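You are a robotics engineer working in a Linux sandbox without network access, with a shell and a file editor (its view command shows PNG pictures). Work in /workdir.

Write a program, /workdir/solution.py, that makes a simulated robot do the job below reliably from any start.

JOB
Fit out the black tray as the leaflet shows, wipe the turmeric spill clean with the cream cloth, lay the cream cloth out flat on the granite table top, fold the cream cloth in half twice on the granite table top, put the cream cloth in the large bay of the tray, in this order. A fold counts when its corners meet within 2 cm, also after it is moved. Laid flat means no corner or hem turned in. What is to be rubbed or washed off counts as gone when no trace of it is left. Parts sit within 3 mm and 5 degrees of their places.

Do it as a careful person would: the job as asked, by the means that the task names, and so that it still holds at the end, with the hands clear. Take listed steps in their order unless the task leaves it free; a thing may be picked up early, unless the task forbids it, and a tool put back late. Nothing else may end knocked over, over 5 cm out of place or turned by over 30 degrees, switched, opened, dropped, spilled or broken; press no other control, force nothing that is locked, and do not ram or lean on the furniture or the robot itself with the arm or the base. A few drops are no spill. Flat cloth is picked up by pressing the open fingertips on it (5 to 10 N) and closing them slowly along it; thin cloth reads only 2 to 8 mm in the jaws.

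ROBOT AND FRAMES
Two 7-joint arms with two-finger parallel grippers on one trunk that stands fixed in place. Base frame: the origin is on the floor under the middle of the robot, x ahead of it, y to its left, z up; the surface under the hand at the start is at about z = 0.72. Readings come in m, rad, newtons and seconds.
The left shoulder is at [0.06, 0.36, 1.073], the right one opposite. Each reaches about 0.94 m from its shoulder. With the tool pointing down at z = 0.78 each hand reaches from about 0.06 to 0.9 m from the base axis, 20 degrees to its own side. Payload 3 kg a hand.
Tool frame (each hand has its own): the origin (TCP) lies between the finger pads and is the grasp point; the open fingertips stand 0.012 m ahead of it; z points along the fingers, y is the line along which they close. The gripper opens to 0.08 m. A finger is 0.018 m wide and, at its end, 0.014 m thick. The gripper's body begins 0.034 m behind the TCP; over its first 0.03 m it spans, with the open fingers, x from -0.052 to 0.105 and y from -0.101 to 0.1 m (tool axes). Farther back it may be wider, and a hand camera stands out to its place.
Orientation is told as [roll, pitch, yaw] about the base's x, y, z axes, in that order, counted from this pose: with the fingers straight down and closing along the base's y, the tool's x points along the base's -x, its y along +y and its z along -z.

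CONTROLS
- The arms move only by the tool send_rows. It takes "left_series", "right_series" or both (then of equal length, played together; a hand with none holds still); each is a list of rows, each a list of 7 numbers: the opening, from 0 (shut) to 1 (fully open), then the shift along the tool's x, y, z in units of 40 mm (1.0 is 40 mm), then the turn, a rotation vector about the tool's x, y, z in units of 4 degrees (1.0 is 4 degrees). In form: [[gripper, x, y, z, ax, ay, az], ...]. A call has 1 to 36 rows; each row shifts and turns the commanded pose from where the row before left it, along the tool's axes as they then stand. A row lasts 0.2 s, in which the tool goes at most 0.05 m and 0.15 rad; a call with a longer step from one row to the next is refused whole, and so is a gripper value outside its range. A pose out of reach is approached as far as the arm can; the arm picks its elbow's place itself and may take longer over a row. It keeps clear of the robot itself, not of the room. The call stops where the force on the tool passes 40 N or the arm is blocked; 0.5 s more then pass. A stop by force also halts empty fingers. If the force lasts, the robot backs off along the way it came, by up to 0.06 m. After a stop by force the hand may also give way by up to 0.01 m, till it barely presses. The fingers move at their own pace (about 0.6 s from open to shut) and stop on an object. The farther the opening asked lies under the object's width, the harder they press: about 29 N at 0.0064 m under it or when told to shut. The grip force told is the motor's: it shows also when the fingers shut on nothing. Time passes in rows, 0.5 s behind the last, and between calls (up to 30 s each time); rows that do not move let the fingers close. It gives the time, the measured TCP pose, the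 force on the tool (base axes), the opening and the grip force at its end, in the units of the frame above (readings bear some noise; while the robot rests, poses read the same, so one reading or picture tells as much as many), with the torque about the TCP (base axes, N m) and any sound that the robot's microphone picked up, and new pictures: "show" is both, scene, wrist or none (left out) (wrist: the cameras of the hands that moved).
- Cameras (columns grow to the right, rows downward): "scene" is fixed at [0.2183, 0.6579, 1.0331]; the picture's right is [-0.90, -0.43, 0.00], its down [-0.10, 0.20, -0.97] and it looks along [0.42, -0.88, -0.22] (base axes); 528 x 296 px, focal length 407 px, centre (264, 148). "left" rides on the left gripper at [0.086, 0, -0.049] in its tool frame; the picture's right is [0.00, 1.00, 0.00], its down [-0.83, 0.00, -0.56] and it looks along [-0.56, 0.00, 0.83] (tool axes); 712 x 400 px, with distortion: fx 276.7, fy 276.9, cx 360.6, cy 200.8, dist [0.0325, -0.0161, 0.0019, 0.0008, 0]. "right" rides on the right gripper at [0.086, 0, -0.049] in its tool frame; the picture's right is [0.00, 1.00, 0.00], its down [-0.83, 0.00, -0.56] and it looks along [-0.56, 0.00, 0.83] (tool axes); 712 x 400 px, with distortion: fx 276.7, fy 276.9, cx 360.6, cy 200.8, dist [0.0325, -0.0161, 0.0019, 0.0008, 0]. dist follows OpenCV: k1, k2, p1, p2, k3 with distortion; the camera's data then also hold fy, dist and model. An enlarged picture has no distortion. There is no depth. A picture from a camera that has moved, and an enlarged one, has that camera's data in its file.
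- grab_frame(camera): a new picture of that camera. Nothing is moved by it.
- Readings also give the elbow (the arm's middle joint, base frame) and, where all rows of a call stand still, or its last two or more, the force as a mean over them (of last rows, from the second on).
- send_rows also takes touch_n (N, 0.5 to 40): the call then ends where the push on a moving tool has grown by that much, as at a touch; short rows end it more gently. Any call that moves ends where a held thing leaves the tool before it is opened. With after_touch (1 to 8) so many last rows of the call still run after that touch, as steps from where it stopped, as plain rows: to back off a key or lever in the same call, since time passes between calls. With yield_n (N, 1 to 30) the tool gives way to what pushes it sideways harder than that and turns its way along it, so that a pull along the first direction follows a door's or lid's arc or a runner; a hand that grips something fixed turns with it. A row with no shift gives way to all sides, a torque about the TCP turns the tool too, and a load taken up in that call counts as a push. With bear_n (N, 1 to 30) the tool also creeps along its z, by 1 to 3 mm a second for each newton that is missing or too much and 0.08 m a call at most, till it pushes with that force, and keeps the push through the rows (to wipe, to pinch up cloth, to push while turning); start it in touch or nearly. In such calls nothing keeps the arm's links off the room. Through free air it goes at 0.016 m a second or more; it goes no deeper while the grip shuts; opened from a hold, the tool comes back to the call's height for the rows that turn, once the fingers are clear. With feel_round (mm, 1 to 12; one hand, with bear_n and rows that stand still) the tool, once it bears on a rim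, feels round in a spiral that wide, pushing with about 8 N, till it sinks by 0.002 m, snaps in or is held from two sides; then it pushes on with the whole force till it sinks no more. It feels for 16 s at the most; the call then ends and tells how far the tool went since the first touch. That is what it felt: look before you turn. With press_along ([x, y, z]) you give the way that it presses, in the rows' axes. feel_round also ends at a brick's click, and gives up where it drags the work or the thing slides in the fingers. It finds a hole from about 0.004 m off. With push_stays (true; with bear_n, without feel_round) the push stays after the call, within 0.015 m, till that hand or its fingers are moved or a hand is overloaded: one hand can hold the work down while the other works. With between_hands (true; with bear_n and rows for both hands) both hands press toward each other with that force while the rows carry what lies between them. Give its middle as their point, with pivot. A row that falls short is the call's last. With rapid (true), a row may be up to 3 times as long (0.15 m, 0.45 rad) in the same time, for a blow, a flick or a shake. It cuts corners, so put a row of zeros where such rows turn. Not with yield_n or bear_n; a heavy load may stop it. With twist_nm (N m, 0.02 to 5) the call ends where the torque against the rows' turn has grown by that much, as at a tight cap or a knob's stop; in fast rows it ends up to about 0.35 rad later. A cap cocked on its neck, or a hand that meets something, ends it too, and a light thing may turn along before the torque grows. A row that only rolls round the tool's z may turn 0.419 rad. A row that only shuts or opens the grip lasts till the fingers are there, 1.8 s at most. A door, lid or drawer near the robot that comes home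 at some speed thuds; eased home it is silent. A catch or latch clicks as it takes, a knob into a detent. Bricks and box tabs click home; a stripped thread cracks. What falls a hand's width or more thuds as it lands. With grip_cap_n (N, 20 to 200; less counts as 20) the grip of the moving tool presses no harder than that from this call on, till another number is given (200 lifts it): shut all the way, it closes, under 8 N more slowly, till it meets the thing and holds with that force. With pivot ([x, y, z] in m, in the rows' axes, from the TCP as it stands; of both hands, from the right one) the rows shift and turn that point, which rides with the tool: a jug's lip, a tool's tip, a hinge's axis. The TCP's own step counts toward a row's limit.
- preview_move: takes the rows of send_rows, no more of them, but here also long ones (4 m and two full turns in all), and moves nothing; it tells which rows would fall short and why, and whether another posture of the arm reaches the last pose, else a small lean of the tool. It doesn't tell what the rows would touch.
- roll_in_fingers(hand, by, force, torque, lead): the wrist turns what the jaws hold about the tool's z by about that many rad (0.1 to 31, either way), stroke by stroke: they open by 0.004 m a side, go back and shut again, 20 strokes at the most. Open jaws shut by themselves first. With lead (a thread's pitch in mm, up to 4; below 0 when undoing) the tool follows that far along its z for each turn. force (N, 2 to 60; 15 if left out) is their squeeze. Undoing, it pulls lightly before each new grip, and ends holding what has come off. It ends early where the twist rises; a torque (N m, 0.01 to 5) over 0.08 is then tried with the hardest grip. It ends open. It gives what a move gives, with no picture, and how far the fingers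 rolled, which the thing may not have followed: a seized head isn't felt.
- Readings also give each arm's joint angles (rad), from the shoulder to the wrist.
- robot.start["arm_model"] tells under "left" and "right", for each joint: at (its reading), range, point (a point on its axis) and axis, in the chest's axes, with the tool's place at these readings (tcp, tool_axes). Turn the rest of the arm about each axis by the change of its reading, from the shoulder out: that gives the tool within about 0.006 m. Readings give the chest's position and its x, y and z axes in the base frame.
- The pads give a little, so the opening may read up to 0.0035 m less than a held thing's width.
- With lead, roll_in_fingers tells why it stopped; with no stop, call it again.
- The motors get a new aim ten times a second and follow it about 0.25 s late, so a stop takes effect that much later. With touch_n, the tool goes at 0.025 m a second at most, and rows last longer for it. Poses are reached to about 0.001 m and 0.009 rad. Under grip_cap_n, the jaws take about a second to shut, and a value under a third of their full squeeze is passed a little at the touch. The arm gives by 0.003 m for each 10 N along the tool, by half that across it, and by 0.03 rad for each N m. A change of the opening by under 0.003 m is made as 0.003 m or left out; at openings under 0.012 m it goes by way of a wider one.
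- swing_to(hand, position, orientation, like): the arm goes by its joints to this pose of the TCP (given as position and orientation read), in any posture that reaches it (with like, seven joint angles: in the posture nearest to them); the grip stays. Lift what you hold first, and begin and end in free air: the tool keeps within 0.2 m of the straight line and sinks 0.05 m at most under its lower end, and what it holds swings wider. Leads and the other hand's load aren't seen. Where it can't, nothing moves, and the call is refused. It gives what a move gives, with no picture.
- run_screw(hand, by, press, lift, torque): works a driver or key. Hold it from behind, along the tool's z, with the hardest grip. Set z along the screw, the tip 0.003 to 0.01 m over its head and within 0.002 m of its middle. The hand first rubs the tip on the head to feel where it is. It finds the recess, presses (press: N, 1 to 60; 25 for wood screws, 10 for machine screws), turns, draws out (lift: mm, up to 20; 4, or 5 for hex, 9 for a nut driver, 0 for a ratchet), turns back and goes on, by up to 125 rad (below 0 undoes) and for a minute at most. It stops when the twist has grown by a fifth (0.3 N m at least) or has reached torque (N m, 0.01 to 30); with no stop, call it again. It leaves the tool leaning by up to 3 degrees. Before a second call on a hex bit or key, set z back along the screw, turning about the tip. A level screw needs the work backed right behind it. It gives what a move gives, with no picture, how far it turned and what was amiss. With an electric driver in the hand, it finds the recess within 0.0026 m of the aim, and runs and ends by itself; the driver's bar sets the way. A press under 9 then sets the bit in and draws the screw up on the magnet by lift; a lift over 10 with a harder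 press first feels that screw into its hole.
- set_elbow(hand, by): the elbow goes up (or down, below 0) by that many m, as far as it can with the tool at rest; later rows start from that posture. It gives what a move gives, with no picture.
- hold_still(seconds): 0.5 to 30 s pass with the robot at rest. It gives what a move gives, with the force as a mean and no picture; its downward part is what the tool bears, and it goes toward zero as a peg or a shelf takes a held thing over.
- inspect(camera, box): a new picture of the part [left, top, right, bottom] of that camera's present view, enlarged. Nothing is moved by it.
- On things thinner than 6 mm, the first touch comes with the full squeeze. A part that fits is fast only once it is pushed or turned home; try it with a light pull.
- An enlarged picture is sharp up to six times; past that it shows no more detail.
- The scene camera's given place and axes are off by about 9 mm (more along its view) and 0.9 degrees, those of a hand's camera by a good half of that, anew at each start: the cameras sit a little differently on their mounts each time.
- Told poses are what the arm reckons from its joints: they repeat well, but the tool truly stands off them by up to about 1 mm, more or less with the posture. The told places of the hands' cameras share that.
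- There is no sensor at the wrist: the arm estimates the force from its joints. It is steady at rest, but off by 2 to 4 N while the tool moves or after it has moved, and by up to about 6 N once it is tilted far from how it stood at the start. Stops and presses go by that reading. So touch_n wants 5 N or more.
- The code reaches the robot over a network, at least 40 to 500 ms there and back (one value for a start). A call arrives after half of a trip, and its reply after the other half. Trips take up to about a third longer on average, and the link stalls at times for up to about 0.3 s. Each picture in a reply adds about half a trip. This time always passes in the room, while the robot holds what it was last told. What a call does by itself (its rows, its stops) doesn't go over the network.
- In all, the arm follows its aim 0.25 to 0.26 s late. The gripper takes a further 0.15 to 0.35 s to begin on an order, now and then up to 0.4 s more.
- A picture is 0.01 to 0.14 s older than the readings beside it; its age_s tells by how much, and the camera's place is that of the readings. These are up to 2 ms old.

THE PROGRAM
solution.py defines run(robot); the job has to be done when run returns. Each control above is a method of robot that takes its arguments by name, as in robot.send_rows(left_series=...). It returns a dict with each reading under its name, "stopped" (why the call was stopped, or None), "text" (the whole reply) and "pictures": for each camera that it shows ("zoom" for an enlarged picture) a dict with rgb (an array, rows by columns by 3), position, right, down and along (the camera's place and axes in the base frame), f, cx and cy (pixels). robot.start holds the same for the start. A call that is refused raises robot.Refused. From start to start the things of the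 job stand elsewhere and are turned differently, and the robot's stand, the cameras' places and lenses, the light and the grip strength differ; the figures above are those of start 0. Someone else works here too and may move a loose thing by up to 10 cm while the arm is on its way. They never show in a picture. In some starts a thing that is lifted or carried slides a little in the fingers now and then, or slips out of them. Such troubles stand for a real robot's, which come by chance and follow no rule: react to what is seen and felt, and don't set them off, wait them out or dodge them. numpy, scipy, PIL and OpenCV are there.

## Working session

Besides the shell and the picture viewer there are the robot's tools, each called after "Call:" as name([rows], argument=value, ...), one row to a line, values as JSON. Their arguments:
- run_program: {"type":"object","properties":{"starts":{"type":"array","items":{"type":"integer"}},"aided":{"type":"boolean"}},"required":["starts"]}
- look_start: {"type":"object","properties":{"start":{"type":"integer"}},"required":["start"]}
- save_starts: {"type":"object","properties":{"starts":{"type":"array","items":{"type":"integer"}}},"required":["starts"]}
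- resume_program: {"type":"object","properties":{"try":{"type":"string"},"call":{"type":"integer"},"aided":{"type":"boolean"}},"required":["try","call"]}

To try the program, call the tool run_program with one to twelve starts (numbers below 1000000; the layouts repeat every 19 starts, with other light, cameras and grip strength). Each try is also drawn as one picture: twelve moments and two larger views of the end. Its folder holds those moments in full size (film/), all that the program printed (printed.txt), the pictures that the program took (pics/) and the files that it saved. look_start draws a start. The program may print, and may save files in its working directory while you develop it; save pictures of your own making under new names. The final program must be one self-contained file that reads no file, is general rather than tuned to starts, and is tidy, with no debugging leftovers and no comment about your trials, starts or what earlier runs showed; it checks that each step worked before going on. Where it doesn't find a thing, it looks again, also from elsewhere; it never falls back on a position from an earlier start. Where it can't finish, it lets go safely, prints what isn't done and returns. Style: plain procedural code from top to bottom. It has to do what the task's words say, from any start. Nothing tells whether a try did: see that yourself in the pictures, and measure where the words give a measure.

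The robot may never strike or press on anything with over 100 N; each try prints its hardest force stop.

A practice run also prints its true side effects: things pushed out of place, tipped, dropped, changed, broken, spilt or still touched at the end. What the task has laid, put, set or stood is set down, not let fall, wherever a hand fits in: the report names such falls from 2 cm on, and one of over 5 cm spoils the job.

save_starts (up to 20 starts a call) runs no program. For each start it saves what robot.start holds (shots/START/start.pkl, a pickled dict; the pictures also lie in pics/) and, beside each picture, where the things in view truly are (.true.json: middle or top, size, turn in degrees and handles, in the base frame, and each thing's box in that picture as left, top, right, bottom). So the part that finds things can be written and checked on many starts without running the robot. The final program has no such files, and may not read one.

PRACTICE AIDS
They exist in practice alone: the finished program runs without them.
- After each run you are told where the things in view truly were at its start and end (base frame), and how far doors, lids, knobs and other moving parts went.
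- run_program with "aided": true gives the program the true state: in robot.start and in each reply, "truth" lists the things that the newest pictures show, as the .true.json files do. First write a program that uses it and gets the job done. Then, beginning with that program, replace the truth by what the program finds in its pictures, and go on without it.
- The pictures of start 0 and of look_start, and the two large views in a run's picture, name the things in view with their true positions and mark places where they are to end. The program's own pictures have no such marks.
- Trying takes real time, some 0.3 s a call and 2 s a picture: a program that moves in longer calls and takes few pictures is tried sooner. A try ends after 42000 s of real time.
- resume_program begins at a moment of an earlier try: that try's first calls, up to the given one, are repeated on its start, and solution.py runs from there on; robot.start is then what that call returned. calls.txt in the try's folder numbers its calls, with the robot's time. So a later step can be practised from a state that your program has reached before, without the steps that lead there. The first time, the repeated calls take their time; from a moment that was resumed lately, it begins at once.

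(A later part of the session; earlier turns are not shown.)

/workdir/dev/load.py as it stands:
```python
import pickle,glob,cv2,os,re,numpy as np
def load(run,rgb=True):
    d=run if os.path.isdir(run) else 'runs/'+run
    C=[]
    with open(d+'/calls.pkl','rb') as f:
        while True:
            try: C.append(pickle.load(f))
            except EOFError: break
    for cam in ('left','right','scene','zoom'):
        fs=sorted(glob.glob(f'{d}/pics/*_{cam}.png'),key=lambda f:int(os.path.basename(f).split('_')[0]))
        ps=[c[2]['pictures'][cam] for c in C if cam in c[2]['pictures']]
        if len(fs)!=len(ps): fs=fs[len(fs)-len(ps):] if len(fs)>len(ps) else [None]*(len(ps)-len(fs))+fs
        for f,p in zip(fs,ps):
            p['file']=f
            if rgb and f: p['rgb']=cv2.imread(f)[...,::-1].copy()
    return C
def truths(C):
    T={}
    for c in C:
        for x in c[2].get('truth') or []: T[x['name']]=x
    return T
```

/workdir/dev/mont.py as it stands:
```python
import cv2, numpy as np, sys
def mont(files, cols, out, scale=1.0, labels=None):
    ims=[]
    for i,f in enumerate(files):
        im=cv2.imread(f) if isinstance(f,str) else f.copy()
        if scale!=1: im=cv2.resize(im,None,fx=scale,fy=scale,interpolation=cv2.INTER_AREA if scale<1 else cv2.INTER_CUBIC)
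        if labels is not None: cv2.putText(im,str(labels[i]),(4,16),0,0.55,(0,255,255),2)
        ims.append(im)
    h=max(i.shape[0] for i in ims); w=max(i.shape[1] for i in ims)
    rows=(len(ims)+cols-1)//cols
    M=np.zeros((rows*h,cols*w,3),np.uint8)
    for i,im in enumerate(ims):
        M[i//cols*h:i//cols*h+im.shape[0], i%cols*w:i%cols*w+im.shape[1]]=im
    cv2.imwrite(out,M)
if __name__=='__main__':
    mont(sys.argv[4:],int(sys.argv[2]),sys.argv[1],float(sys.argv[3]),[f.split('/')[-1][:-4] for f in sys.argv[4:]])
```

```bash
cd /workdir && mkdir -p src && cat > src/10_base.py <<'E'
"""Fit out the tray, wipe up the spill, then spread, fold and stow the cloth."""

import cv2
import numpy as np
from scipy import ndimage
from scipy.optimize import least_squares
from scipy.spatial.transform import Rotation

HANDS = ("left", "right")
SIDE = {"left": 1.0, "right": -1.0}
OTHER = {"left": "right", "right": "left"}
TABLE = 0.72                # height of the table top
TIP = 0.012                 # fingertips ahead of the TCP
JAW = 0.08                  # full opening
TRAVEL = TABLE + 0.16       # TCP height that clears everything but the leaflet
UP = np.array([0.0, 0.0, 1.0])

state = {}                  # the robot, its last reading and what has been seen so far


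# ---------------------------------------------------------------- geometry

def unit(vector):
    vector = np.asarray(vector, float)
    return vector / max(np.linalg.norm(vector), 1e-9)


def heading(vector):
    return float(np.arctan2(vector[1], vector[0]))


def direction(angle):
    return np.array([np.cos(angle), np.sin(angle)])


def left_of(vector):
    return np.array([-vector[1], vector[0]])


def wrap(angle, period=2 * np.pi):
    return (angle + period / 2) % period - period / 2


def at(xy, z):
    return np.array([xy[0], xy[1], z], float)


def spin(yaw):
    return Rotation.from_euler("z", yaw).as_matrix()


def tool(yaw=0.0, lean=0.0):
    """Tool axes: fingers down, leant toward the camera's side, then turned by yaw."""
    return spin(yaw) @ Rotation.from_euler("y", lean).as_matrix() @ np.diag([-1.0, 1.0, -1.0])


def tool_yaw(axes):
    return heading(axes[:, 1]) - np.pi / 2


def shoulder(hand):
    return np.array([0.06, 0.36 * SIDE[hand], 1.073])


def wrist_twist(hand, position, yaw):
    """How far the last joint stands from the middle of its range."""
    return wrap(yaw - heading(at(position, 0) - shoulder(hand)) + SIDE[hand] * np.pi / 4)


def reachable(hand, position, axes):
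    to_flange = position - 0.207 * axes[:, 2] - shoulder(hand)
    along = to_flange @ axes[:, 2]
    across = np.linalg.norm(to_flange - along * axes[:, 2])
    stretch = np.hypot(along, across - 0.088)
    return 0.2 < stretch < 0.705 and abs(wrist_twist(hand, position, tool_yaw(axes))) < 2.55


def easy_yaw(hand, position, yaw):
    """Of a yaw and its opposite, the one that is easier on the wrist."""
    return min((yaw, yaw + np.pi), key=lambda y: abs(wrist_twist(hand, position, y)))


# ---------------------------------------------------------------- motion

def pose(hand):
    reading = state["reading"]
    turn = Rotation.from_euler("xyz", reading[hand + "_orientation"]).as_matrix()
    return np.array(reading[hand + "_position"], float), turn @ tool()


def opening(hand):
    return state["reading"][hand + "_grip_width"]


def force(hand):
    return np.array(state["reading"][hand + "_contact_force"], float)


def play(tracks, **options):
    """Take each hand through its list of (position, axes[, opening]), one pose a row."""
    series = {}
    for hand, track in tracks.items():
        position, axes = pose(hand)
        rows = []
        for point in track:
            if len(point) > 2:
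                state["grip"][hand] = point[2]
            shift = axes.T @ (point[0] - position) / 0.04
            turn = np.degrees(Rotation.from_matrix(axes.T @ point[1]).as_rotvec()) / 4
            grip = float(np.clip(state["grip"][hand] / JAW, 0, 1))
            rows.append([grip] + shift.tolist() + turn.tolist())
            position, axes = point[:2]
        series[hand + "_series"] = rows
    for first in range(0, len(rows), 36):
        batch = {name: every[first:first + 36] for name, every in series.items()}
        state["reading"] = state["robot"].send_rows(**batch, **options)
        if state["reading"]["stopped"] or "out of reach" in state["reading"]["text"]:
            return False
    return True


def between(hand, start, goal, shares):
    """Poses on the straight way between two poses; the wrist turns within its range."""
    yaws = [tool_yaw(axes) for _, axes in (start, goal)]
    bearings = [heading(position - shoulder(hand)) for position, _ in (start, goal)]
    turn = (wrist_twist(hand, goal[0], yaws[1]) + bearings[1]
            - wrist_twist(hand, start[0], yaws[0]) - bearings[0])
    tilt = Rotation.from_matrix((spin(turn) @ start[1]).T @ goal[1]).as_rotvec()
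    poses = [(start[0] + share * (goal[0] - start[0]),
              spin(share * turn) @ start[1] @ Rotation.from_rotvec(share * tilt).as_matrix())
             for share in shares]
    return poses, abs(turn) + np.linalg.norm(tilt)


def follow(paths, speed=0.2, settle=0, **options):
    """Take the hands together through equally many waypoints (position, axes)."""
    tracks = {hand: [pose(hand)] for hand in paths}
    for goals in zip(*paths.values()):
        count = 1
        for hand, goal in zip(paths, goals):
            start = tracks[hand][-1]
            count = max(count, np.linalg.norm(goal[0] - start[0]) / (0.2 * speed),
                        between(hand, start, goal, [])[1] / 0.14)
        count = int(np.ceil(count))
        for hand, goal in zip(paths, goals):
            shares = np.arange(1, count + 1) / count
            tracks[hand] += between(hand, tracks[hand][-1], goal, shares)[0]
    return play({hand: track[1:] + track[-1:] * settle for hand, track in tracks.items()},
                **options)


def move(hand, position, axes=None, speed=0.2, **options):
    axes = pose(hand)[1] if axes is None else axes
    return follow({hand: [(np.asarray(position, float), axes)]}, speed, **options)


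def rise(hand, height, speed=0.2):
    position = pose(hand)[0]
    if position[2] < height - 0.005:
        move(hand, at(position, height), speed=speed)


def set_jaws(hands, width, rows=3, **options):
    """Change the opening evenly over some rows, with the hands at rest."""
    tracks = {}
    for hand in hands:
        widths = np.linspace(opening(hand), width, rows + 1)[1:].tolist() + [width] * 2
        tracks[hand] = [(*pose(hand), w) for w in widths]
    return play(tracks, **options)


# ---------------------------------------------------------------- cameras

def make_view(picture, mount, grey):
    """A picture with its corrected camera; colours are scaled so that the granite reads 1."""
    axes = np.array([picture["right"], picture["down"], picture["along"]], float).T
    matrix = np.array([[picture["f"], 0, picture["cx"]],
                       [0, picture.get("fy", picture["f"]), picture["cy"]], [0, 0, 1.0]])
    return {"rgb": (picture["rgb"] / grey).astype(np.float32),
            "position": np.array(picture["position"], float) + axes @ mount[:3],
            "axes": axes @ Rotation.from_rotvec(mount[3:6]).as_matrix(),
            "matrix": matrix, "dist": np.array(picture.get("dist", np.zeros(5)), float)}


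def look(hand):
    picture = state["robot"].grab_frame(camera=hand)["pictures"][hand]
    view = make_view(picture, state["mount"][hand], state["grey"][hand])
    view["clear"] = ~finger_shade(view, hand)
    return view


def project(view, points):
    local = (np.asarray(points) - view["position"]) @ view["axes"]
    depth = np.maximum(local[..., 2], 1e-3)
    x, y = local[..., 0] / depth, local[..., 1] / depth
    square = np.minimum(x * x + y * y, 3.0)
    k1, k2, p1, p2 = view["dist"][:4]
    radial = 1 + k1 * square + k2 * square ** 2
    u, v = np.clip(x, -2, 2), np.clip(y, -2, 2)
    x = x * radial + 2 * p1 * u * v + p2 * (square + 2 * u * u)
    y = y * radial + p1 * (square + 2 * v * v) + 2 * p2 * u * v
    matrix = view["matrix"]
    return np.stack([x * matrix[0, 0] + matrix[0, 2], y * matrix[1, 1] + matrix[1, 2]], -1)


def cast(view, pixels, z):
    """Where the rays through some pixels meet the level z."""
    pixels = np.asarray(pixels, float).reshape(-1, 1, 2)
    flat = cv2.undistortPoints(pixels, view["matrix"], view["dist"]).reshape(-1, 2)
    rays = np.c_[flat, np.ones(len(flat))] @ view["axes"].T
    reach = (z - view["position"][2]) / np.minimum(rays[:, 2], -1e-3)
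    return view["position"] + rays * reach[:, None]


def make_grid(centre, half, step):
    """A map of part of the table: rows run along x, columns along y."""
    half = np.ones(2) * half
    return {"origin": np.asarray(centre[:2], float) - half, "step": step,
            "shape": tuple(np.round(2 * half / step).astype(int) + 1)}


def to_world(grid, cells):
    return grid["origin"] + np.asarray(cells, float) * grid["step"]


def to_cells(grid, points):
    return (np.asarray(points, float)[..., :2] - grid["origin"]) / grid["step"]


def grid_points(grid):
    return to_world(grid, np.moveaxis(np.indices(grid["shape"]), 0, -1))


def sample(view, points):
    """The colours at an array of world points, and which of these points are in sight."""
    pixels = project(view, points).astype(np.float32)
    clear = view.get("clear", np.ones(view["rgb"].shape[:2], bool)).astype(np.float32)
    seen = cv2.remap(clear, pixels, None, cv2.INTER_LINEAR) > 0.99
    return cv2.remap(view["rgb"], pixels, None, cv2.INTER_LINEAR), seen


def top_view(view, grid, z=TABLE):
    return sample(view, np.dstack([grid_points(grid), np.full(grid["shape"], z)]))


def box_corners(low, high):
    return np.array([[x, y, z] for x in (low[0], high[0]) for y in (low[1], high[1])
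                     for z in (low[2], high[2])])


def silhouette(view, points):
    """The pixels covered by the convex body with these corners."""
    mask = np.zeros(view["rgb"].shape[:2], np.uint8)
    pixels = np.clip(project(view, points), -5000, 5000).astype(np.int32)
    cv2.fillConvexPoly(mask, cv2.convexHull(pixels), 1)
    return mask > 0


def finger_shade(view, hand):
    """The pixels that a hand's own fingers cover."""
    position, axes = pose(hand)
    inner = opening(hand) / 2
    finger = np.vstack([box_corners((-0.011, inner - 0.001, -0.012), (0.011, inner + 0.017, 0.013)),
                        box_corners((-0.012, inner, -0.032), (0.012, inner + 0.028, -0.022))])
    return np.logical_or(*[silhouette(view, position + (finger * [1, side, 1]) @ axes.T)
                           for side in (1, -1)])


def blobs(mask, least=1):
    """The connected patches of a mask with at least so many pixels, largest first."""
    labels, _ = ndimage.label(mask, np.ones((3, 3)))
    sizes = np.bincount(labels.ravel())[1:]
    return [labels == i + 1 for i in np.argsort(-sizes)[:12] if sizes[i] >= least]


def morph(mask, operation, radius):
    disc = cv2.getStructuringElement(cv2.MORPH_ELLIPSE, (2 * radius + 1, 2 * radius + 1))
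    return cv2.morphologyEx(mask.astype(np.uint8), operation, disc) > 0


def blur(image, sigma):
    return cv2.GaussianBlur(image.astype(np.float32), (0, 0), sigma)


def match_speckle(views, grid):
    """Pixel pairs that show the same speck of granite in two views."""
    maps = []
    for view in views:
        rgb, seen = top_view(view, grid)
        grey = rgb.mean(2) / np.median(rgb[seen])
        maps.append((blur(grey, 1) - blur(grey, 5), seen))
    half, slack = 18, 24
    reach = half + slack
    pairs = []
    for row in range(reach, grid["shape"][0] - reach, 24):
        for column in range(reach, grid["shape"][1] - reach, 24):
            patch = np.s_[row - half:row + half + 1, column - half:column + half + 1]
            around = np.s_[row - reach:row + reach + 1, column - reach:column + reach + 1]
            if not all(seen[patch].all() for _, seen in maps) or maps[0][0][patch].std() > 0.09:
                continue
            score = cv2.matchTemplate(maps[1][0][around], maps[0][0][patch], cv2.TM_CCOEFF_NORMED)
            i, j = np.unravel_index(score.argmax(), score.shape)
            if score[i, j] < 0.5 or min(i, j) == 0 or max(i, j) == 2 * slack:
                continue
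            fine = [0.5 * (a - c) / (a - 2 * b + c - 1e-9)
                    for a, b, c in (score[i - 1:i + 2, j], score[i, j - 1:j + 2])]
            cells = [(row, column), (row + i - slack + fine[0], column + j - slack + fine[1])]
            pairs.append([project(view, at(to_world(grid, cell), TABLE))
                          for view, cell in zip(views, cells)])
    return np.array(pairs).reshape(-1, 2, 2)


def fit_mount(pictures, centre):
    """The shift and turn of a camera on its mount, and the granite's colour in it."""
    grid = make_grid(centre, 0.3, 0.001)
    views = [make_view(picture, np.zeros(6), 1.0) for picture in pictures]
    matches = {(a, b): match_speckle((views[a], views[b]), grid)
               for b in range(len(views)) for a in range(b)}
    matches = {key: pairs for key, pairs in matches.items() if len(pairs)}
    if sum(len(pairs) for pairs in matches.values()) < 40:
        raise RuntimeError("the hand cameras show too little of the table to be calibrated")
    spread = np.array([0.006] * 3 + [0.01] * 3 + [0.002])

    def misfit(guess):
        trial = [make_view({**picture, "rgb": np.zeros(3)}, guess, 1.0) for picture in pictures]
        z = TABLE + guess[6]
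        gaps = [(cast(trial[a], pairs[:, 0], z) - cast(trial[b], pairs[:, 1], z))[:, :2].ravel()
                for (a, b), pairs in matches.items()]
        return np.concatenate([gap / 0.0005 for gap in gaps] + [guess / spread])

    guess = np.zeros(7)
    for loss in ("soft_l1", "cauchy"):
        guess = least_squares(misfit, guess, loss=loss, x_scale=spread).x
    guess[:3] -= guess[6] * views[0]["axes"][2]
    rgb, seen = top_view(views[0], make_grid((0.55, 0.0), (0.15, 0.45), 0.003))
    colours = rgb[seen]
    level = colours.sum(1) / np.median(colours.sum(1))
    return guess[:6], np.median(colours[abs(level - 1) < 0.25], axis=0)
E
cat > dev/geo.py <<'E'
import sys,glob,pickle; sys.path.insert(0,'dev')
from mont import mont
from load import *
exec(open('src/10_base.py').read())
np.set_printoptions(precision=4,suppress=True,linewidth=200)
out={}
for r in sorted(glob.glob('runs/004*')):
    C=load(r); out[r]={}
    for h in HANDS:
        m,g=fit_mount([C[k][2]['pictures'][h] for k in (2,4,6,8)],(0.5,0.25*SIDE[h]))
        out[r][h]=(m,g); print(r,h,m*1000,g)
pickle.dump(out,open('dev/cal004.pkl','wb'))
E
python3 dev/geo.py
cat > dev/h.py <<'E'
import sys,glob,pickle; sys.path.insert(0,'dev')
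from mont import mont
from load import *
for f in sorted(glob.glob('src/*.py')): exec(compile(open(f).read(),f,'exec'))
np.set_printoptions(precision=4,suppress=True,linewidth=200)
log=print
CAL=pickle.load(open('dev/cal004.pkl','rb'))
def getview(C,cal,k,h='right'):
    v=make_view(C[k][2]['pictures'][h],*cal[h])
    j=k
    while 'time' not in C[j][2]: j-=1
    state['reading']=C[j][2]
    v['clear']=~finger_shade(v,h)
    return v
def show(rgb,g=80): return np.ascontiguousarray(np.clip(rgb*g,0,255).astype(np.uint8)[::-1,::-1,::-1])
E
cat > dev/t.py <<'E'
exec(open('dev/h.py').read())
r='runs/004_start21'; C=load(r); T=truths(C); c=np.array(T['black tray']['centre'])
ims=[]
g=make_grid(c[:2]+[0.116,0],(0.06,0.12),0.0004)
for z in (0.732,0.738,0.746):
    for k in (18,20):
        v=getview(C,CAL[r],k); rgb,seen=top_view(v,g,z); im=show(rgb,200)
        for i in range(0,301,25): cv2.line(im,(0,i),(600,i),(0,90,0) if i!=150 else (0,0,200),1)
        for i in range(0,601,25): cv2.line(im,(i,0),(i,300),(0,90,0) if i!=300 else (0,0,200),1)
        ims.append(im)
v=getview(C,CAL[r],12); im=v['rgb'].copy(); im[~v['clear']]*=[1.5,1,1]
ims.append(cv2.resize(show(im),None,fx=.75,fy=.75))
t=T['yellow rack']; g=make_grid(t['centre'],(0.06,0.12),0.0004); ims.append(show(top_view(v,g,0.748)[0]))
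mont(ims,2,'view/a.png')
E
python3 dev/t.py
```

```text
runs/004_start19 left [  2.9357   3.3934  -4.0892 -12.306   -2.3347   3.5929] [57.7812 59.7812 62.1406]
runs/004_start19 right [ 2.541   1.5306  2.6348 -2.6227  8.5405  4.7953] [80.4688 83.1992 82.543 ]
runs/004_start21 left [-3.2072  4.7221 -7.1888  3.6424 -1.5457  1.0073] [78.0859 72.7739 69.3281]
runs/004_start21 right [  0.9966   0.3554   3.3795 -10.6915  -9.5559  -2.5607] [91.5625 89.1094 87.6484]
runs/004_start25 left [-2.0093 -2.501  -0.4798 -5.9639 -2.3824 -9.7228] [76.4395 78.0967 79.9688]
runs/004_start25 right [-0.1553  1.1588  5.0549 -8.7127  2.7669 -5.7953] [75.7412 80.6602 86.4375]
runs/004_start28 left [-2.728  -1.5454 -5.2534 11.1838 -1.9975 -2.3382] [70.5879 75.3594 78.4375]
runs/004_start28 right [ 2.0967 -1.7028 -3.1226  6.5753  0.2886 -8.059 ] [69.5625 70.6807 70.5625]
runs/004_start29 left [ 0.2383  2.6305  5.0732 -2.9892 -3.9513 -2.3938] [81.5391 81.8359 82.9336]
runs/004_start29 right [ 3.4667 -3.8541 -3.9482 -3.6045  4.3685  0.2073] [65.209  61.125  60.0938]
runs/004_start32 left [ 2.5077  2.1145 12.5145  6.4268  0.8185 -6.1504] [85.5371 86.1016 85.7227]
runs/004_start32 right [-4.0445 -2.9894 -4.9313 -0.0113 -6.1664 -3.0802] [73.0273 73.7734 72.6729]
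runs/004_start34 left [ 4.8638 -0.0927 -1.091  -7.4438 -2.0859  4.7588] [80.25   80.7148 81.626 ]
runs/004_start34 right [-1.1471 -2.5016  0.0861 10.5402  4.724   2.7091] [70.9111 70.7578 70.1562]
runs/004_start37 left [ 8.098  -0.965   4.6653 -2.2049  2.7528 -2.1478] [68.293  77.1436 83.8281]
runs/004_start37 right [ 2.4829 -2.0198  4.123  -0.7789 -0.2319 -2.1615] [67.3828 71.1958 74.8794]
```

View /workdir/view/a.png

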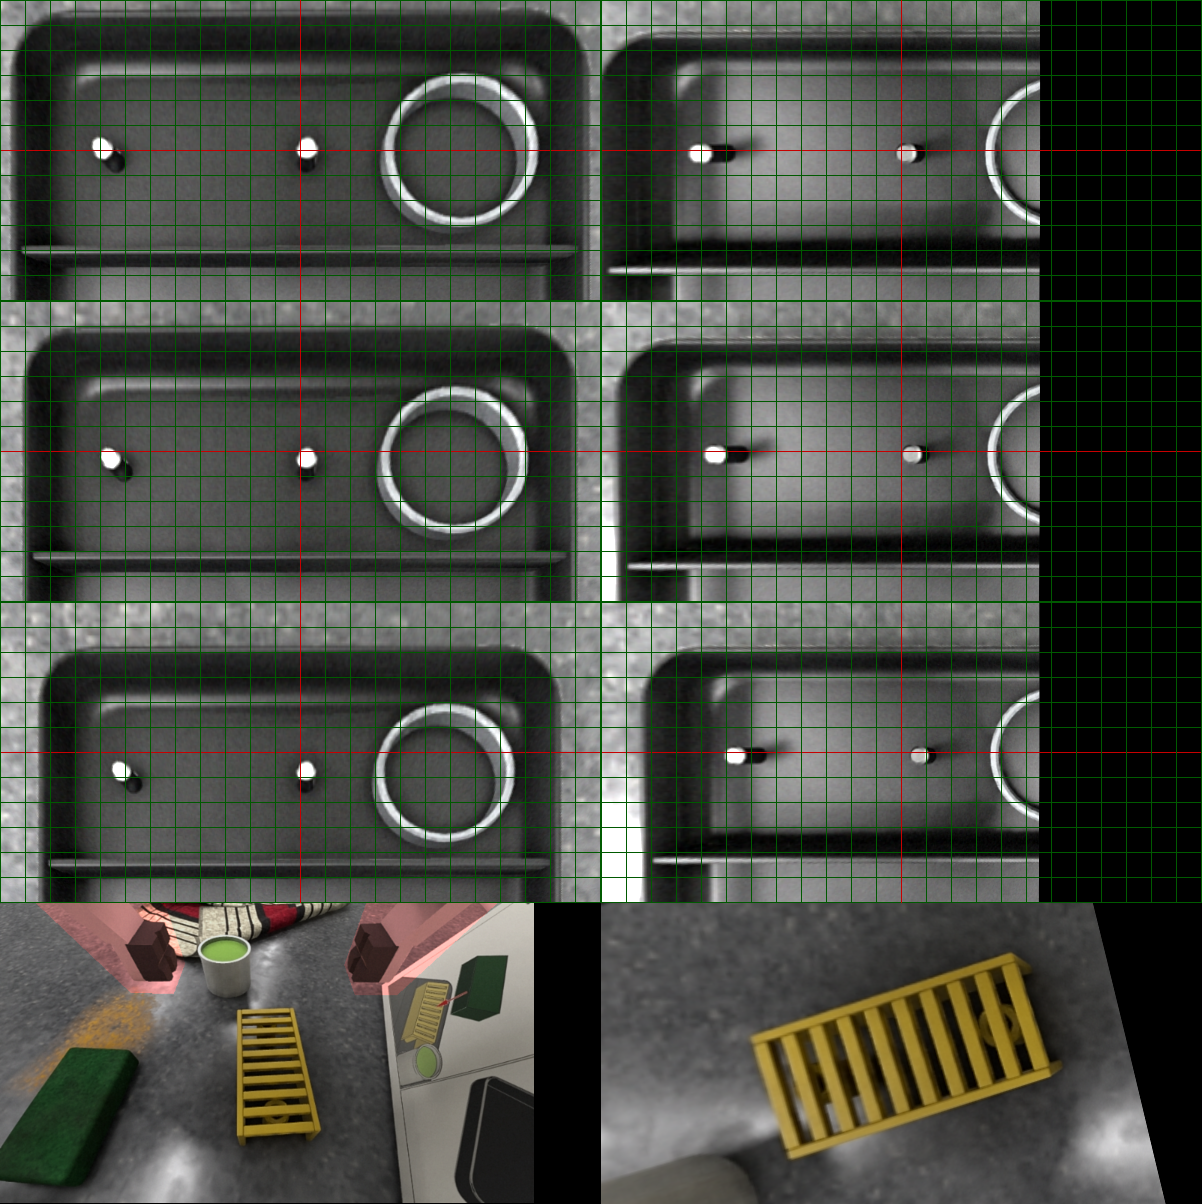

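```bash
cd /workdir && cat > dev/t.py <<'E'
exec(open('dev/h.py').read())
D={}
for r in sorted(CAL):
    C=load(r); T=truths(C)
    for k,h in [(2,'left'),(8,'left')]+[(k,'right') for k in (2,8,12,14,16)]:
        v=getview(C,CAL[r],k,h)
        hsv=cv2.cvtColor(blur(v['rgb'],0.8),cv2.COLOR_RGB2HSV)
        M={}
        for n in ('yellow rack','white soap tub','green scourer','turmeric spill'):
            t=T[n]; s=np.array(t['size'])/2
            M[n]=silhouette(v,t['centre']+box_corners(-s,s)@spin(np.radians(t['yaw'])).T)
        M['cloth']=silhouette(v,np.array(T['cream cloth']['corners']))
        for n in M:
            m=M[n]&v['clear']&(sum(M.values())==1)
            if n=='cloth':
                D.setdefault('cream',[]).append(hsv[m&(hsv[...,2]>1.5)&(hsv[...,1]<0.4)])
                if k==8 and h=='left': print(r,np.percentile(D['cream'][-1],[5,50,95],axis=0).T.ravel())
                m=m&(hsv[...,1]>0.5); hsv[...,0]=(hsv[...,0]+180)%360-180
            D.setdefault(n,[]).append(hsv[m&(hsv[...,1]>0.3)])
for n,d in D.items():
    d=np.vstack(d); print(n,len(d)); print(np.percentile(d,[0.5,5,25,50,75,95,99.5],axis=0).T.round(2))
E
python3 dev/t.py
```

```text
runs/004_start19 [40.4028 43.8208 46.7108  0.1395  0.1617  0.1797  1.7101  2.7635  3.3192]
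runs/004_start21 [43.1735 46.8362 50.3751  0.126   0.1526  0.1814  1.6333  2.3561  2.7556]
runs/004_start25 [39.707  42.9026 45.9558  0.1421  0.1632  0.1809  1.6169  2.3171  2.8009]
runs/004_start28 [40.5854 43.6242 46.2694  0.1492  0.1698  0.1873  1.66    2.5366  2.9746]
runs/004_start29 [41.9429 44.269  46.1054  0.1411  0.1626  0.1809  1.6222  2.2663  2.6072]
runs/004_start32 [41.359  44.864  53.042   0.0993  0.155   0.1812  1.7113  2.6362  2.9638]
runs/004_start34 [42.1833 44.6709 46.9696  0.1428  0.1643  0.1848  1.6368  2.3345  2.8254]
runs/004_start37 [37.9867 40.4822 42.5488  0.164   0.1811  0.1949  1.6594  2.5111  3.0299]
yellow rack 364637
[[33.1  40.65 44.64 45.65 46.34 47.04 47.82]
 [ 0.33  0.54  0.73  0.78  0.84  0.93  0.98]
 [ 0.1   0.32  0.98  1.58  2.07  2.4   2.65]]
white soap tub 53986
[[82.45 83.31 84.13 84.81 85.43 86.35 87.94]
 [ 0.31  0.39  0.6   0.68  0.69  0.7   0.71]
 [ 0.88  1.15  1.61  1.91  2.16  2.48  2.68]]
green scourer 164041
[[111.82 119.   123.81 126.3  128.25 130.61 135.09]
 [  0.32   0.4    0.48   0.53   0.57   0.65   0.75]
 [  0.15   0.25   0.55   0.7    0.83   0.96   1.06]]
turmeric spill 255000
[[29.32 30.61 32.14 33.39 34.63 36.08 43.27]
 [ 0.3   0.32  0.4   0.49  0.57  0.65  0.71]
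 [ 0.76  1.16  1.49  1.7   1.9   2.17  2.4 ]]
cream 409079
[[33.75 39.94 42.22 43.74 45.13 47.98 54.92]
 [ 0.1   0.13  0.15  0.16  0.17  0.19  0.21]
 [ 1.52  1.65  2.12  2.45  2.71  3.04  3.35]]
cloth 65297
[[-8.79 -8.16 -7.65 -7.31 -6.91 -5.31 -0.3 ]
 [ 0.51  0.58  0.75  0.79  0.8   0.83  0.88]
 [ 0.33  0.78  1.26  1.52  1.72  1.94  2.13]]
```

```bash
cd /workdir && cat > src/20_find.py <<'E'


# ---------------------------------------------------------------- finding rigid things

# Sizes, how deep the fingertips take each part, and its seat in the tray's frame,
# whose origin lies on the table under the tray's middle and whose x points to the small bay.
PARTS = {
    "rack": {"size": (0.110, 0.052, 0.028), "depth": 0.009, "seat": (0.115, 0.037, 0.004)},
    "tub": {"size": (0.052, 0.052, 0.044), "depth": 0.015, "seat": (0.115, -0.063, 0.004)},
    "scourer": {"size": (0.095, 0.050, 0.020), "depth": 0.014, "seat": (0.115, 0.037, 0.032)},
}
TRAY_SIZE = np.array([0.32, 0.21, 0.026])
LARGE_BAY = np.array([-0.0425, 0.0, 0.004])
PINS = np.array([[0.115, 0.077, 0.015], [0.115, -0.003, 0.015]])
RING, RING_RADIUS = np.array([0.115, -0.063, 0.014]), 0.0308
LEAFLET_HALF, LEAFLET_SLOPE, LEAFLET_DEPTH, LEAFLET_HEIGHT = 0.21, 0.5, 0.195, 0.265

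# Hue range in degrees, least saturation, least brightness.
COLOURS = {"rack": (40, 56, 0.45, 0.25), "tub": (66, 100, 0.38, 0.6),
           "scourer": (104, 150, 0.28, 0.12), "red": (335, 368, 0.45, 0.25)}


def hsv_of(rgb):
    return np.moveaxis(cv2.cvtColor(blur(rgb, 0.8), cv2.COLOR_RGB2HSV), 2, 0)


def coloured(rgb, name):
    hue, saturation, value = hsv_of(rgb)
    low, high, least_saturation, least_value = COLOURS[name]
    return ((hue - low) % 360 < high - low) & (saturation > least_saturation) & (value > least_value)


def frame_on_table(xy, yaw):
    return at(xy, TABLE), spin(yaw)


def placed(frame, points):
    return frame[0] + np.asarray(points) @ frame[1].T


def within(frame, points):
    return (np.asarray(points) - frame[0]) @ frame[1]


def circle(radius, z=0.0, count=48):
    angles = np.arange(count) * 2 * np.pi / count
    return np.c_[radius * np.cos(angles), radius * np.sin(angles), np.full(count, z)]


def standing_box(size, margin=0.0):
    half = np.array(size[:2]) / 2 + margin
    return box_corners((-half[0], -half[1], 0), (half[0], half[1], size[2] + margin))


def find_leaflet(views):
    """The frame at the middle of the leaflet's front edge, with x pointing into it."""
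    grid = make_grid((0.87, 0.0), (0.15, 0.6), 0.002)
    white = np.zeros(grid["shape"], bool)
    for view in views:
        rgb, seen = top_view(view, grid)
        _, saturation, value = hsv_of(rgb)
        white |= seen & (value > 1.4) & (saturation < 0.115)
    for patch in blobs(morph(white, cv2.MORPH_OPEN, 1), 1500):
        columns = np.flatnonzero(patch.any(0))
        edge = to_world(grid, np.c_[patch.argmax(0)[columns], columns])
        lines = [np.polyfit(edge[[a, b], 1], edge[[a, b], 0], 1)
                 for a in range(0, len(edge), 8) for b in range(a + 40, len(edge), 8)]
        on_edge = max((edge[abs(np.polyval(line, edge[:, 1]) - edge[:, 0]) < 0.004]
                       for line in lines), key=len, default=[])
        if len(on_edge) > 120:
            slope, offset = np.polyfit(on_edge[:, 1], on_edge[:, 0], 1)
            middle = (on_edge[0, 1] + on_edge[-1, 1]) / 2
            return frame_on_table((slope * middle + offset - 0.003, middle), -np.arctan(slope))
    return None


def leaflet_shade(view, margin=0.0):
    corners = [(x, side * (LEAFLET_HALF + margin), z) for side in (1, -1) for x, z in
               ((-margin, 0), (LEAFLET_DEPTH + margin, 0),
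                (LEAFLET_SLOPE * LEAFLET_HEIGHT - margin, LEAFLET_HEIGHT + margin))]
    corners = placed(state["leaflet"], corners)
    edges = np.concatenate([np.linspace(a, b, 12) for a in corners for b in corners])
    ahead = edges[(edges - view["position"]) @ view["axes"][:, 2] > 0.03]
    return silhouette(view, ahead) if len(ahead) else np.zeros(view["rgb"].shape[:2], bool)


def leaflet_gap(points):
    """How far each point lies outside the leaflet and its stand."""
    x, y, z = np.moveaxis(within(state["leaflet"], points), -1, 0)
    front = (LEAFLET_SLOPE * z - x) / np.hypot(1, LEAFLET_SLOPE)
    return np.max([front, abs(y) - LEAFLET_HALF - 0.005, z - LEAFLET_HEIGHT], axis=0)


def box_gap(frame, size, points):
    """How far each point lies outside a box that stands on a frame."""
    half = np.array(size) / 2
    return (abs(within(frame, points) - half * UP) - half).max(-1)


def brightness(view, points):
    rgb, seen = sample(view, np.asarray(points)[None])
    return np.where(seen[0], rgb[0].mean(1), np.nan)


def find_tray(view):
    """The tray's frame, roughly, from its dark outline and the light ring in its small bay."""
    grid = make_grid((0.62, -0.15), (0.38, 0.65), 0.002)
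    rgb, seen = top_view(view, grid, TABLE + 0.018)
    _, saturation, value = hsv_of(rgb)
    dark = ndimage.binary_fill_holes(morph(seen & (value < 0.62) & (saturation < 0.3),
                                           cv2.MORPH_CLOSE, 2))
    for patch in blobs(morph(dark, cv2.MORPH_OPEN, 12), 10000):
        centre, sides, angle = cv2.minAreaRect(np.argwhere(patch).astype(np.float32))
        if np.abs(np.sort(sides)[::-1] * grid["step"] - TRAY_SIZE[:2]).max() > 0.045:
            continue
        yaw = np.radians(angle + (90 if sides[0] < sides[1] else 0))
        frames = [frame_on_table(to_world(grid, centre), yaw + turn) for turn in (0, np.pi)]
        disc = np.vstack([circle(radius) for radius in np.arange(0.01, 0.034, 0.002)])
        ridges = {**view, "rgb": cv2.morphologyEx(view["rgb"], cv2.MORPH_TOPHAT, np.ones((7, 7)))}
        return max(frames, key=lambda f: np.nansum(brightness(ridges, placed(f, RING + disc)) ** 2))
    return None


def refine_tray(view, tray):
    """The tray's frame from a close view of its pins and ring."""
    grid = make_grid(placed(tray, PINS[1]), 0.15, 0.0005)
    rgb, seen = top_view(view, grid, TABLE + PINS[0, 2])
    grey = np.log(np.clip(rgb.mean(2), 0.25, 1.0))
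    radii = np.hypot(*(np.indices((151, 151)) - 75)) * grid["step"]

    def contrast(light, dark):
        kernel = light / light.sum() - dark / dark.sum()
        return np.where(seen, cv2.filter2D(grey, -1, kernel.astype(np.float32)), -1)

    def peak(score, near, radius):
        close = np.linalg.norm(grid_points(grid) - near[:2], axis=2) < radius
        best = score[close].max()
        top = blobs(close & (score > 0.9 * best)) if best > 0.15 else []
        return to_world(grid, np.argwhere(top[0]).mean(0)) if top else None

    ring_score = contrast(abs(radii - RING_RADIUS + 0.001) < 0.001,
                          abs(radii - RING_RADIUS - 0.001) < 0.001)
    pin_score = contrast(radii < 0.0035, abs(radii - 0.0055) < 0.0015)
    ring = peak(ring_score, placed(tray, RING), 0.025)
    if ring is None:
        return None
    shift = at(ring - placed(tray, RING)[:2], 0)
    pins = [peak(pin_score, placed(tray, pin) + shift, 0.012) for pin in PINS]
    if any(pin is None for pin in pins):
        return None
    found = np.array(pins + [cast(view, project(view, at(ring, TABLE + PINS[0, 2])),
                                  TABLE + RING[2])[0, :2]])
    model = np.vstack([PINS, RING])
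    yaw = heading(found[0] - found[2]) - np.pi / 2
    origins = found - (model @ spin(yaw).T)[:, :2]
    log("tray", origins, np.degrees(yaw))
    if np.abs(origins - origins.mean(0)).max() > 0.002:
        return None
    return frame_on_table(origins.mean(0), yaw)


def tray_in_place(view, tray):
    """Whether the tray's rim, seen from above it, still runs where its frame says."""
    steps = []
    for along, out in ((0, 1), (1, 0)):
        for side in (1, -1):
            rim = np.tile(TRAY_SIZE * [side / 2, side / 2, 1], (40, 1))
            rim[:, along] = np.linspace(-1, 1, 40) * (TRAY_SIZE[along] / 2 - 0.025)
            across = 0.0035 * side * np.eye(3)[out]
            step = (brightness(view, placed(tray, rim + across))
                    - brightness(view, placed(tray, rim - across)))
            steps.append(step[np.isfinite(step)])
    log("rim", [(len(s), np.round(np.median(s), 2)) for s in steps if len(s)])
    return all(np.median(step) > 0.12 for step in steps if len(step) >= 10)


def part_model(name, view, frame):
    """Points whose outline is that of the part's coloured patch."""
    if name == "rack":
        return standing_box(PARTS[name]["size"])
    if name == "scourer":
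        round_off = 0.004
        core = standing_box(np.array(PARTS[name]["size"]) - 2 * round_off) + round_off * UP
        ball = [unit(step - 1) for step in np.indices((3, 3, 3)).reshape(3, -1).T]
        return (core[:, None] + round_off * np.array(ball)).reshape(-1, 3)
    # The soap lies a little under the tub's rim, which hides its near side.
    radius, rim, soap = 0.023, PARTS[name]["size"][2], 0.040
    eye = within(frame, view["position"])
    visible = []
    for level, other in ((rim, soap), (soap, rim)):
        points = circle(radius, level, 72)
        crossing = eye + (points - eye) * (other - eye[2]) / (level - eye[2])
        visible.append(points[np.linalg.norm(crossing[:, :2], axis=1) <= radius])
    return np.vstack(visible)


def fit_outline(view, patch, name, frame, freedom):
    """Shift and turn a frame, by about `freedom` at most, till the part covers the patch."""
    ways = circle(1.0, count=72)[:, :2]
    pixels = np.argwhere(patch & ~morph(patch, cv2.MORPH_ERODE, 1) | patch & border(patch))[:, ::-1]
    spans = pixels @ ways.T
    outermost = pixels[spans.argmax(0)]
    hidden = morph(~view["clear"] | border(patch), cv2.MORPH_DILATE, 3)
    cut = hidden[outermost[:, 1], outermost[:, 0]]
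    top = PARTS[name]["size"][2] * UP
    model = part_model(name, view, frame)
    spread = np.r_[freedom, 0.5]

    def moved(change):
        axes = frame[1] @ Rotation.from_rotvec(change[3:6]).as_matrix()
        return placed(frame, top + change[:3]) - axes @ top, axes

    def misfit(change):
        gap = (project(view, placed(moved(change), model)) @ ways.T).max(0) + change[6] - spans.max(0)
        return np.r_[np.where(cut, np.minimum(gap, 0), gap), change / spread]

    fit = least_squares(misfit, np.zeros(7), x_scale=spread, loss="soft_l1",
                        bounds=(-4 * spread, 4 * spread))
    result = moved(fit.x)
    metres_per_pixel = np.linalg.norm(result[0] - view["position"]) / view["matrix"][0, 0]
    return result, float(np.sqrt(np.mean(fit.fun[:72] ** 2)) * metres_per_pixel), cut.mean()


def border(image):
    return np.pad(np.zeros(np.array(image.shape[:2]) - 2, bool), 1, constant_values=True)


def part_patches(view, name):
    mask = morph(coloured(view["rgb"], name) & view["clear"], cv2.MORPH_CLOSE, 2)
    return blobs(morph(mask, cv2.MORPH_OPEN, 1), 120)


def find_part(view, name, level=TABLE):
    """The frame under a part that stands upright on about the given level."""
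    size = PARTS[name]["size"]
    best, least = None, 0.004
    for patch in part_patches(view, name)[:4]:
        pixels = np.argwhere(patch)[:, ::-1]
        points = cast(view, pixels, level + size[2])[:, :2]
        centre, sides, angle = cv2.minAreaRect(points.astype(np.float32))
        if leaflet_shade(view)[patch].all() and within(state["leaflet"], at(centre, 0))[0] > -0.02:
            continue
        frame = at(centre, level), spin(np.radians(angle + (90 if sides[0] < sides[1] else 0)))
        frame, error, cut = fit_outline(view, patch, name, frame,
                                        (0.03, 0.03, 1e-5, 1e-4, 1e-4, 1e-4 if name == "tub" else 0.3))
        log("  part", name, frame[0], round(np.degrees(heading(frame[1][:, 0])), 1), round(error * 1000, 2), round(cut, 2))
        if error < least and cut < 0.35:
            best, least = frame, error
    return best
E
cat > dev/t.py <<'E'
exec(open('dev/h.py').read())
import time
for r in sorted(CAL):
    C=load(r); T=truths(C)
    V=[getview(C,CAL[r],2,h) for h in HANDS]
    lf=state['leaflet']=find_leaflet(V); t=T['leaflet']
    print(r,'leaf',within(lf,t['centre']),round(np.degrees(heading(lf[1][:,0]))-t['yaw']-90,1))
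    tr=find_tray(V[1]); c=np.array(T['black tray']['centre'])
    print('  tray',tr[0]-c,np.degrees(heading(tr[1][:,0])))
    log=lambda *a: print('     ',((a[1]-c[:2])*1000).round(1).ravel(),round(a[2],2)) if a[0]=='tray' else print(*a) if a[0]=='rim' else E.append(a[-2:])
    for k in (18,20):
        v=getview(C,CAL[r],k); f=refine_tray(v,tr)
        if f is None: print('none')
    for n,N in zip(PARTS,('yellow rack','white soap tub','green scourer')):
        s=''
        for v in V+[getview(C,CAL[r],{'rack':12,'tub':14,'scourer':16}[n])]:
            E=[]
            f=find_part(v,n)
            s+=' | '+('None' if f is None else '%s %.1f'%(((f[0]-T[N]['centre'])[:2]*1000).round(1),np.degrees(wrap(heading(f[1][:,0])-np.radians(T[N]['yaw']),np.pi)) if n!='tub' else 0))+' e'+str([float(e[0]) for e in E])
        print('  ',n,s)
E
time python3 dev/t.py
```

```text
runs/004_start19 leaf [0.0945 0.0073 0.133 ] -0.2
  tray [ 0.    -0.    -0.013] -1.4033418597069752e-14
      [-0.3 -1.  -0.2 -1.1 -0.3 -1.3] -0.58
none
   rack  | [ 1.  -2.3] -1.0 e[1.13] | [ 0.8 -4.5] -0.5 e[1.07] | [-0.1 -2. ] -0.7 e[0.52]
   tub  | [-0.  -2.2] 0.0 e[0.53] | [ 1.4 -4.1] 0.0 e[0.41] | [-0.1 -2.7] 0.0 e[0.23]
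   scourer  | None e[0.62] | [-0.9 -3.5] 0.1 e[0.57] | [-0.7 -2.2] -0.5 e[0.33]Traceback (most recent call last):
  File "/workdir/dev/t.py", line 7, in <module>
    print(r,'leaf',within(lf,t['centre']),round(np.degrees(heading(lf[1][:,0]))-t['yaw']-90,1))
                   ~~~~~~^^^^^^^^^^^^^^^^
  File "src/20_find.py", line 42, in within
    return (np.asarray(points) - frame[0]) @ frame[1]
                                 ~~~~~^^^
TypeError: 'NoneType' object is not subscriptable

real	0m1.833s
user	0m1.675s
sys	0m0.210s
```

```bash
cd /workdir && cat > dev/t2.py <<'E'
exec(open('dev/h.py').read())
ims=[]
for r in sorted(CAL):
    C=load(r); T=truths(C); t=T['leaflet']
    f=frame_on_table(t['centre'],np.radians(t['yaw']+90))
    P=placed(f,[[-0.0965+0.5*z,y,z] for y in np.linspace(-.2,.2,30) for z in (0.01,0.02)])
    s=''
    for h in HANDS:
        v=getview(C,CAL[r],2,h)
        rgb,seen=sample(v,P[None]); hs=cv2.cvtColor(rgb,cv2.COLOR_RGB2HSV)[seen]; s+=str(np.percentile(hs,[10,50,90],axis=0).T.ravel().round(2))
        grid = make_grid((0.87, 0.0), (0.15, 0.6), 0.002)
        rgb, seen = top_view(v, grid); _, sa, va = hsv_of(rgb)
        rgb[seen & (va > 1.4) & (sa < 0.115)]*=[1,1.3,0.5]; ims.append(show(rgb))
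    print(s)
mont(ims[:8],2,'view/a.png',0.8)
E
python3 dev/t2.py
```

```text
[32.02 42.28 91.83  0.05  0.07  0.08  1.06  2.14  2.4 ][33.44 40.98 50.61  0.05  0.06  0.07  1.41  2.2   2.42]
[38.86 43.97 50.16  0.06  0.07  0.11  1.15  1.86  2.39][33.97 39.39 45.99  0.06  0.07  0.09  0.77  1.98  2.49]
[31.09 39.95 52.49  0.05  0.07  0.08  0.72  1.87  2.15][31.48 39.1  82.87  0.06  0.08  0.09  0.92  2.05  2.4 ]
[35.27 42.01 66.65  0.06  0.08  0.12  1.15  1.97  2.44][37.72 40.74 52.36  0.06  0.08  0.1   1.09  1.64  2.58]
[37.25 40.87 47.1   0.06  0.07  0.08  1.14  1.93  2.44][37.91 44.37 48.12  0.05  0.06  0.08  0.87  2.17  2.6 ]
[36.67 41.82 50.92  0.05  0.07  0.09  1.18  2.03  2.56][32.13 37.22 50.38  0.04  0.07  0.08  0.47  2.16  2.42]
[37.77 41.74 47.45  0.06  0.08  0.09  1.14  1.94  2.46][37.6  40.54 46.01  0.06  0.08  0.1   1.11  2.07  2.45]
[31.38 33.78 42.89  0.07  0.09  0.1   1.22  2.41  2.59][33.32 37.21 66.53  0.05  0.08  0.08  0.76  2.24  2.49]
```

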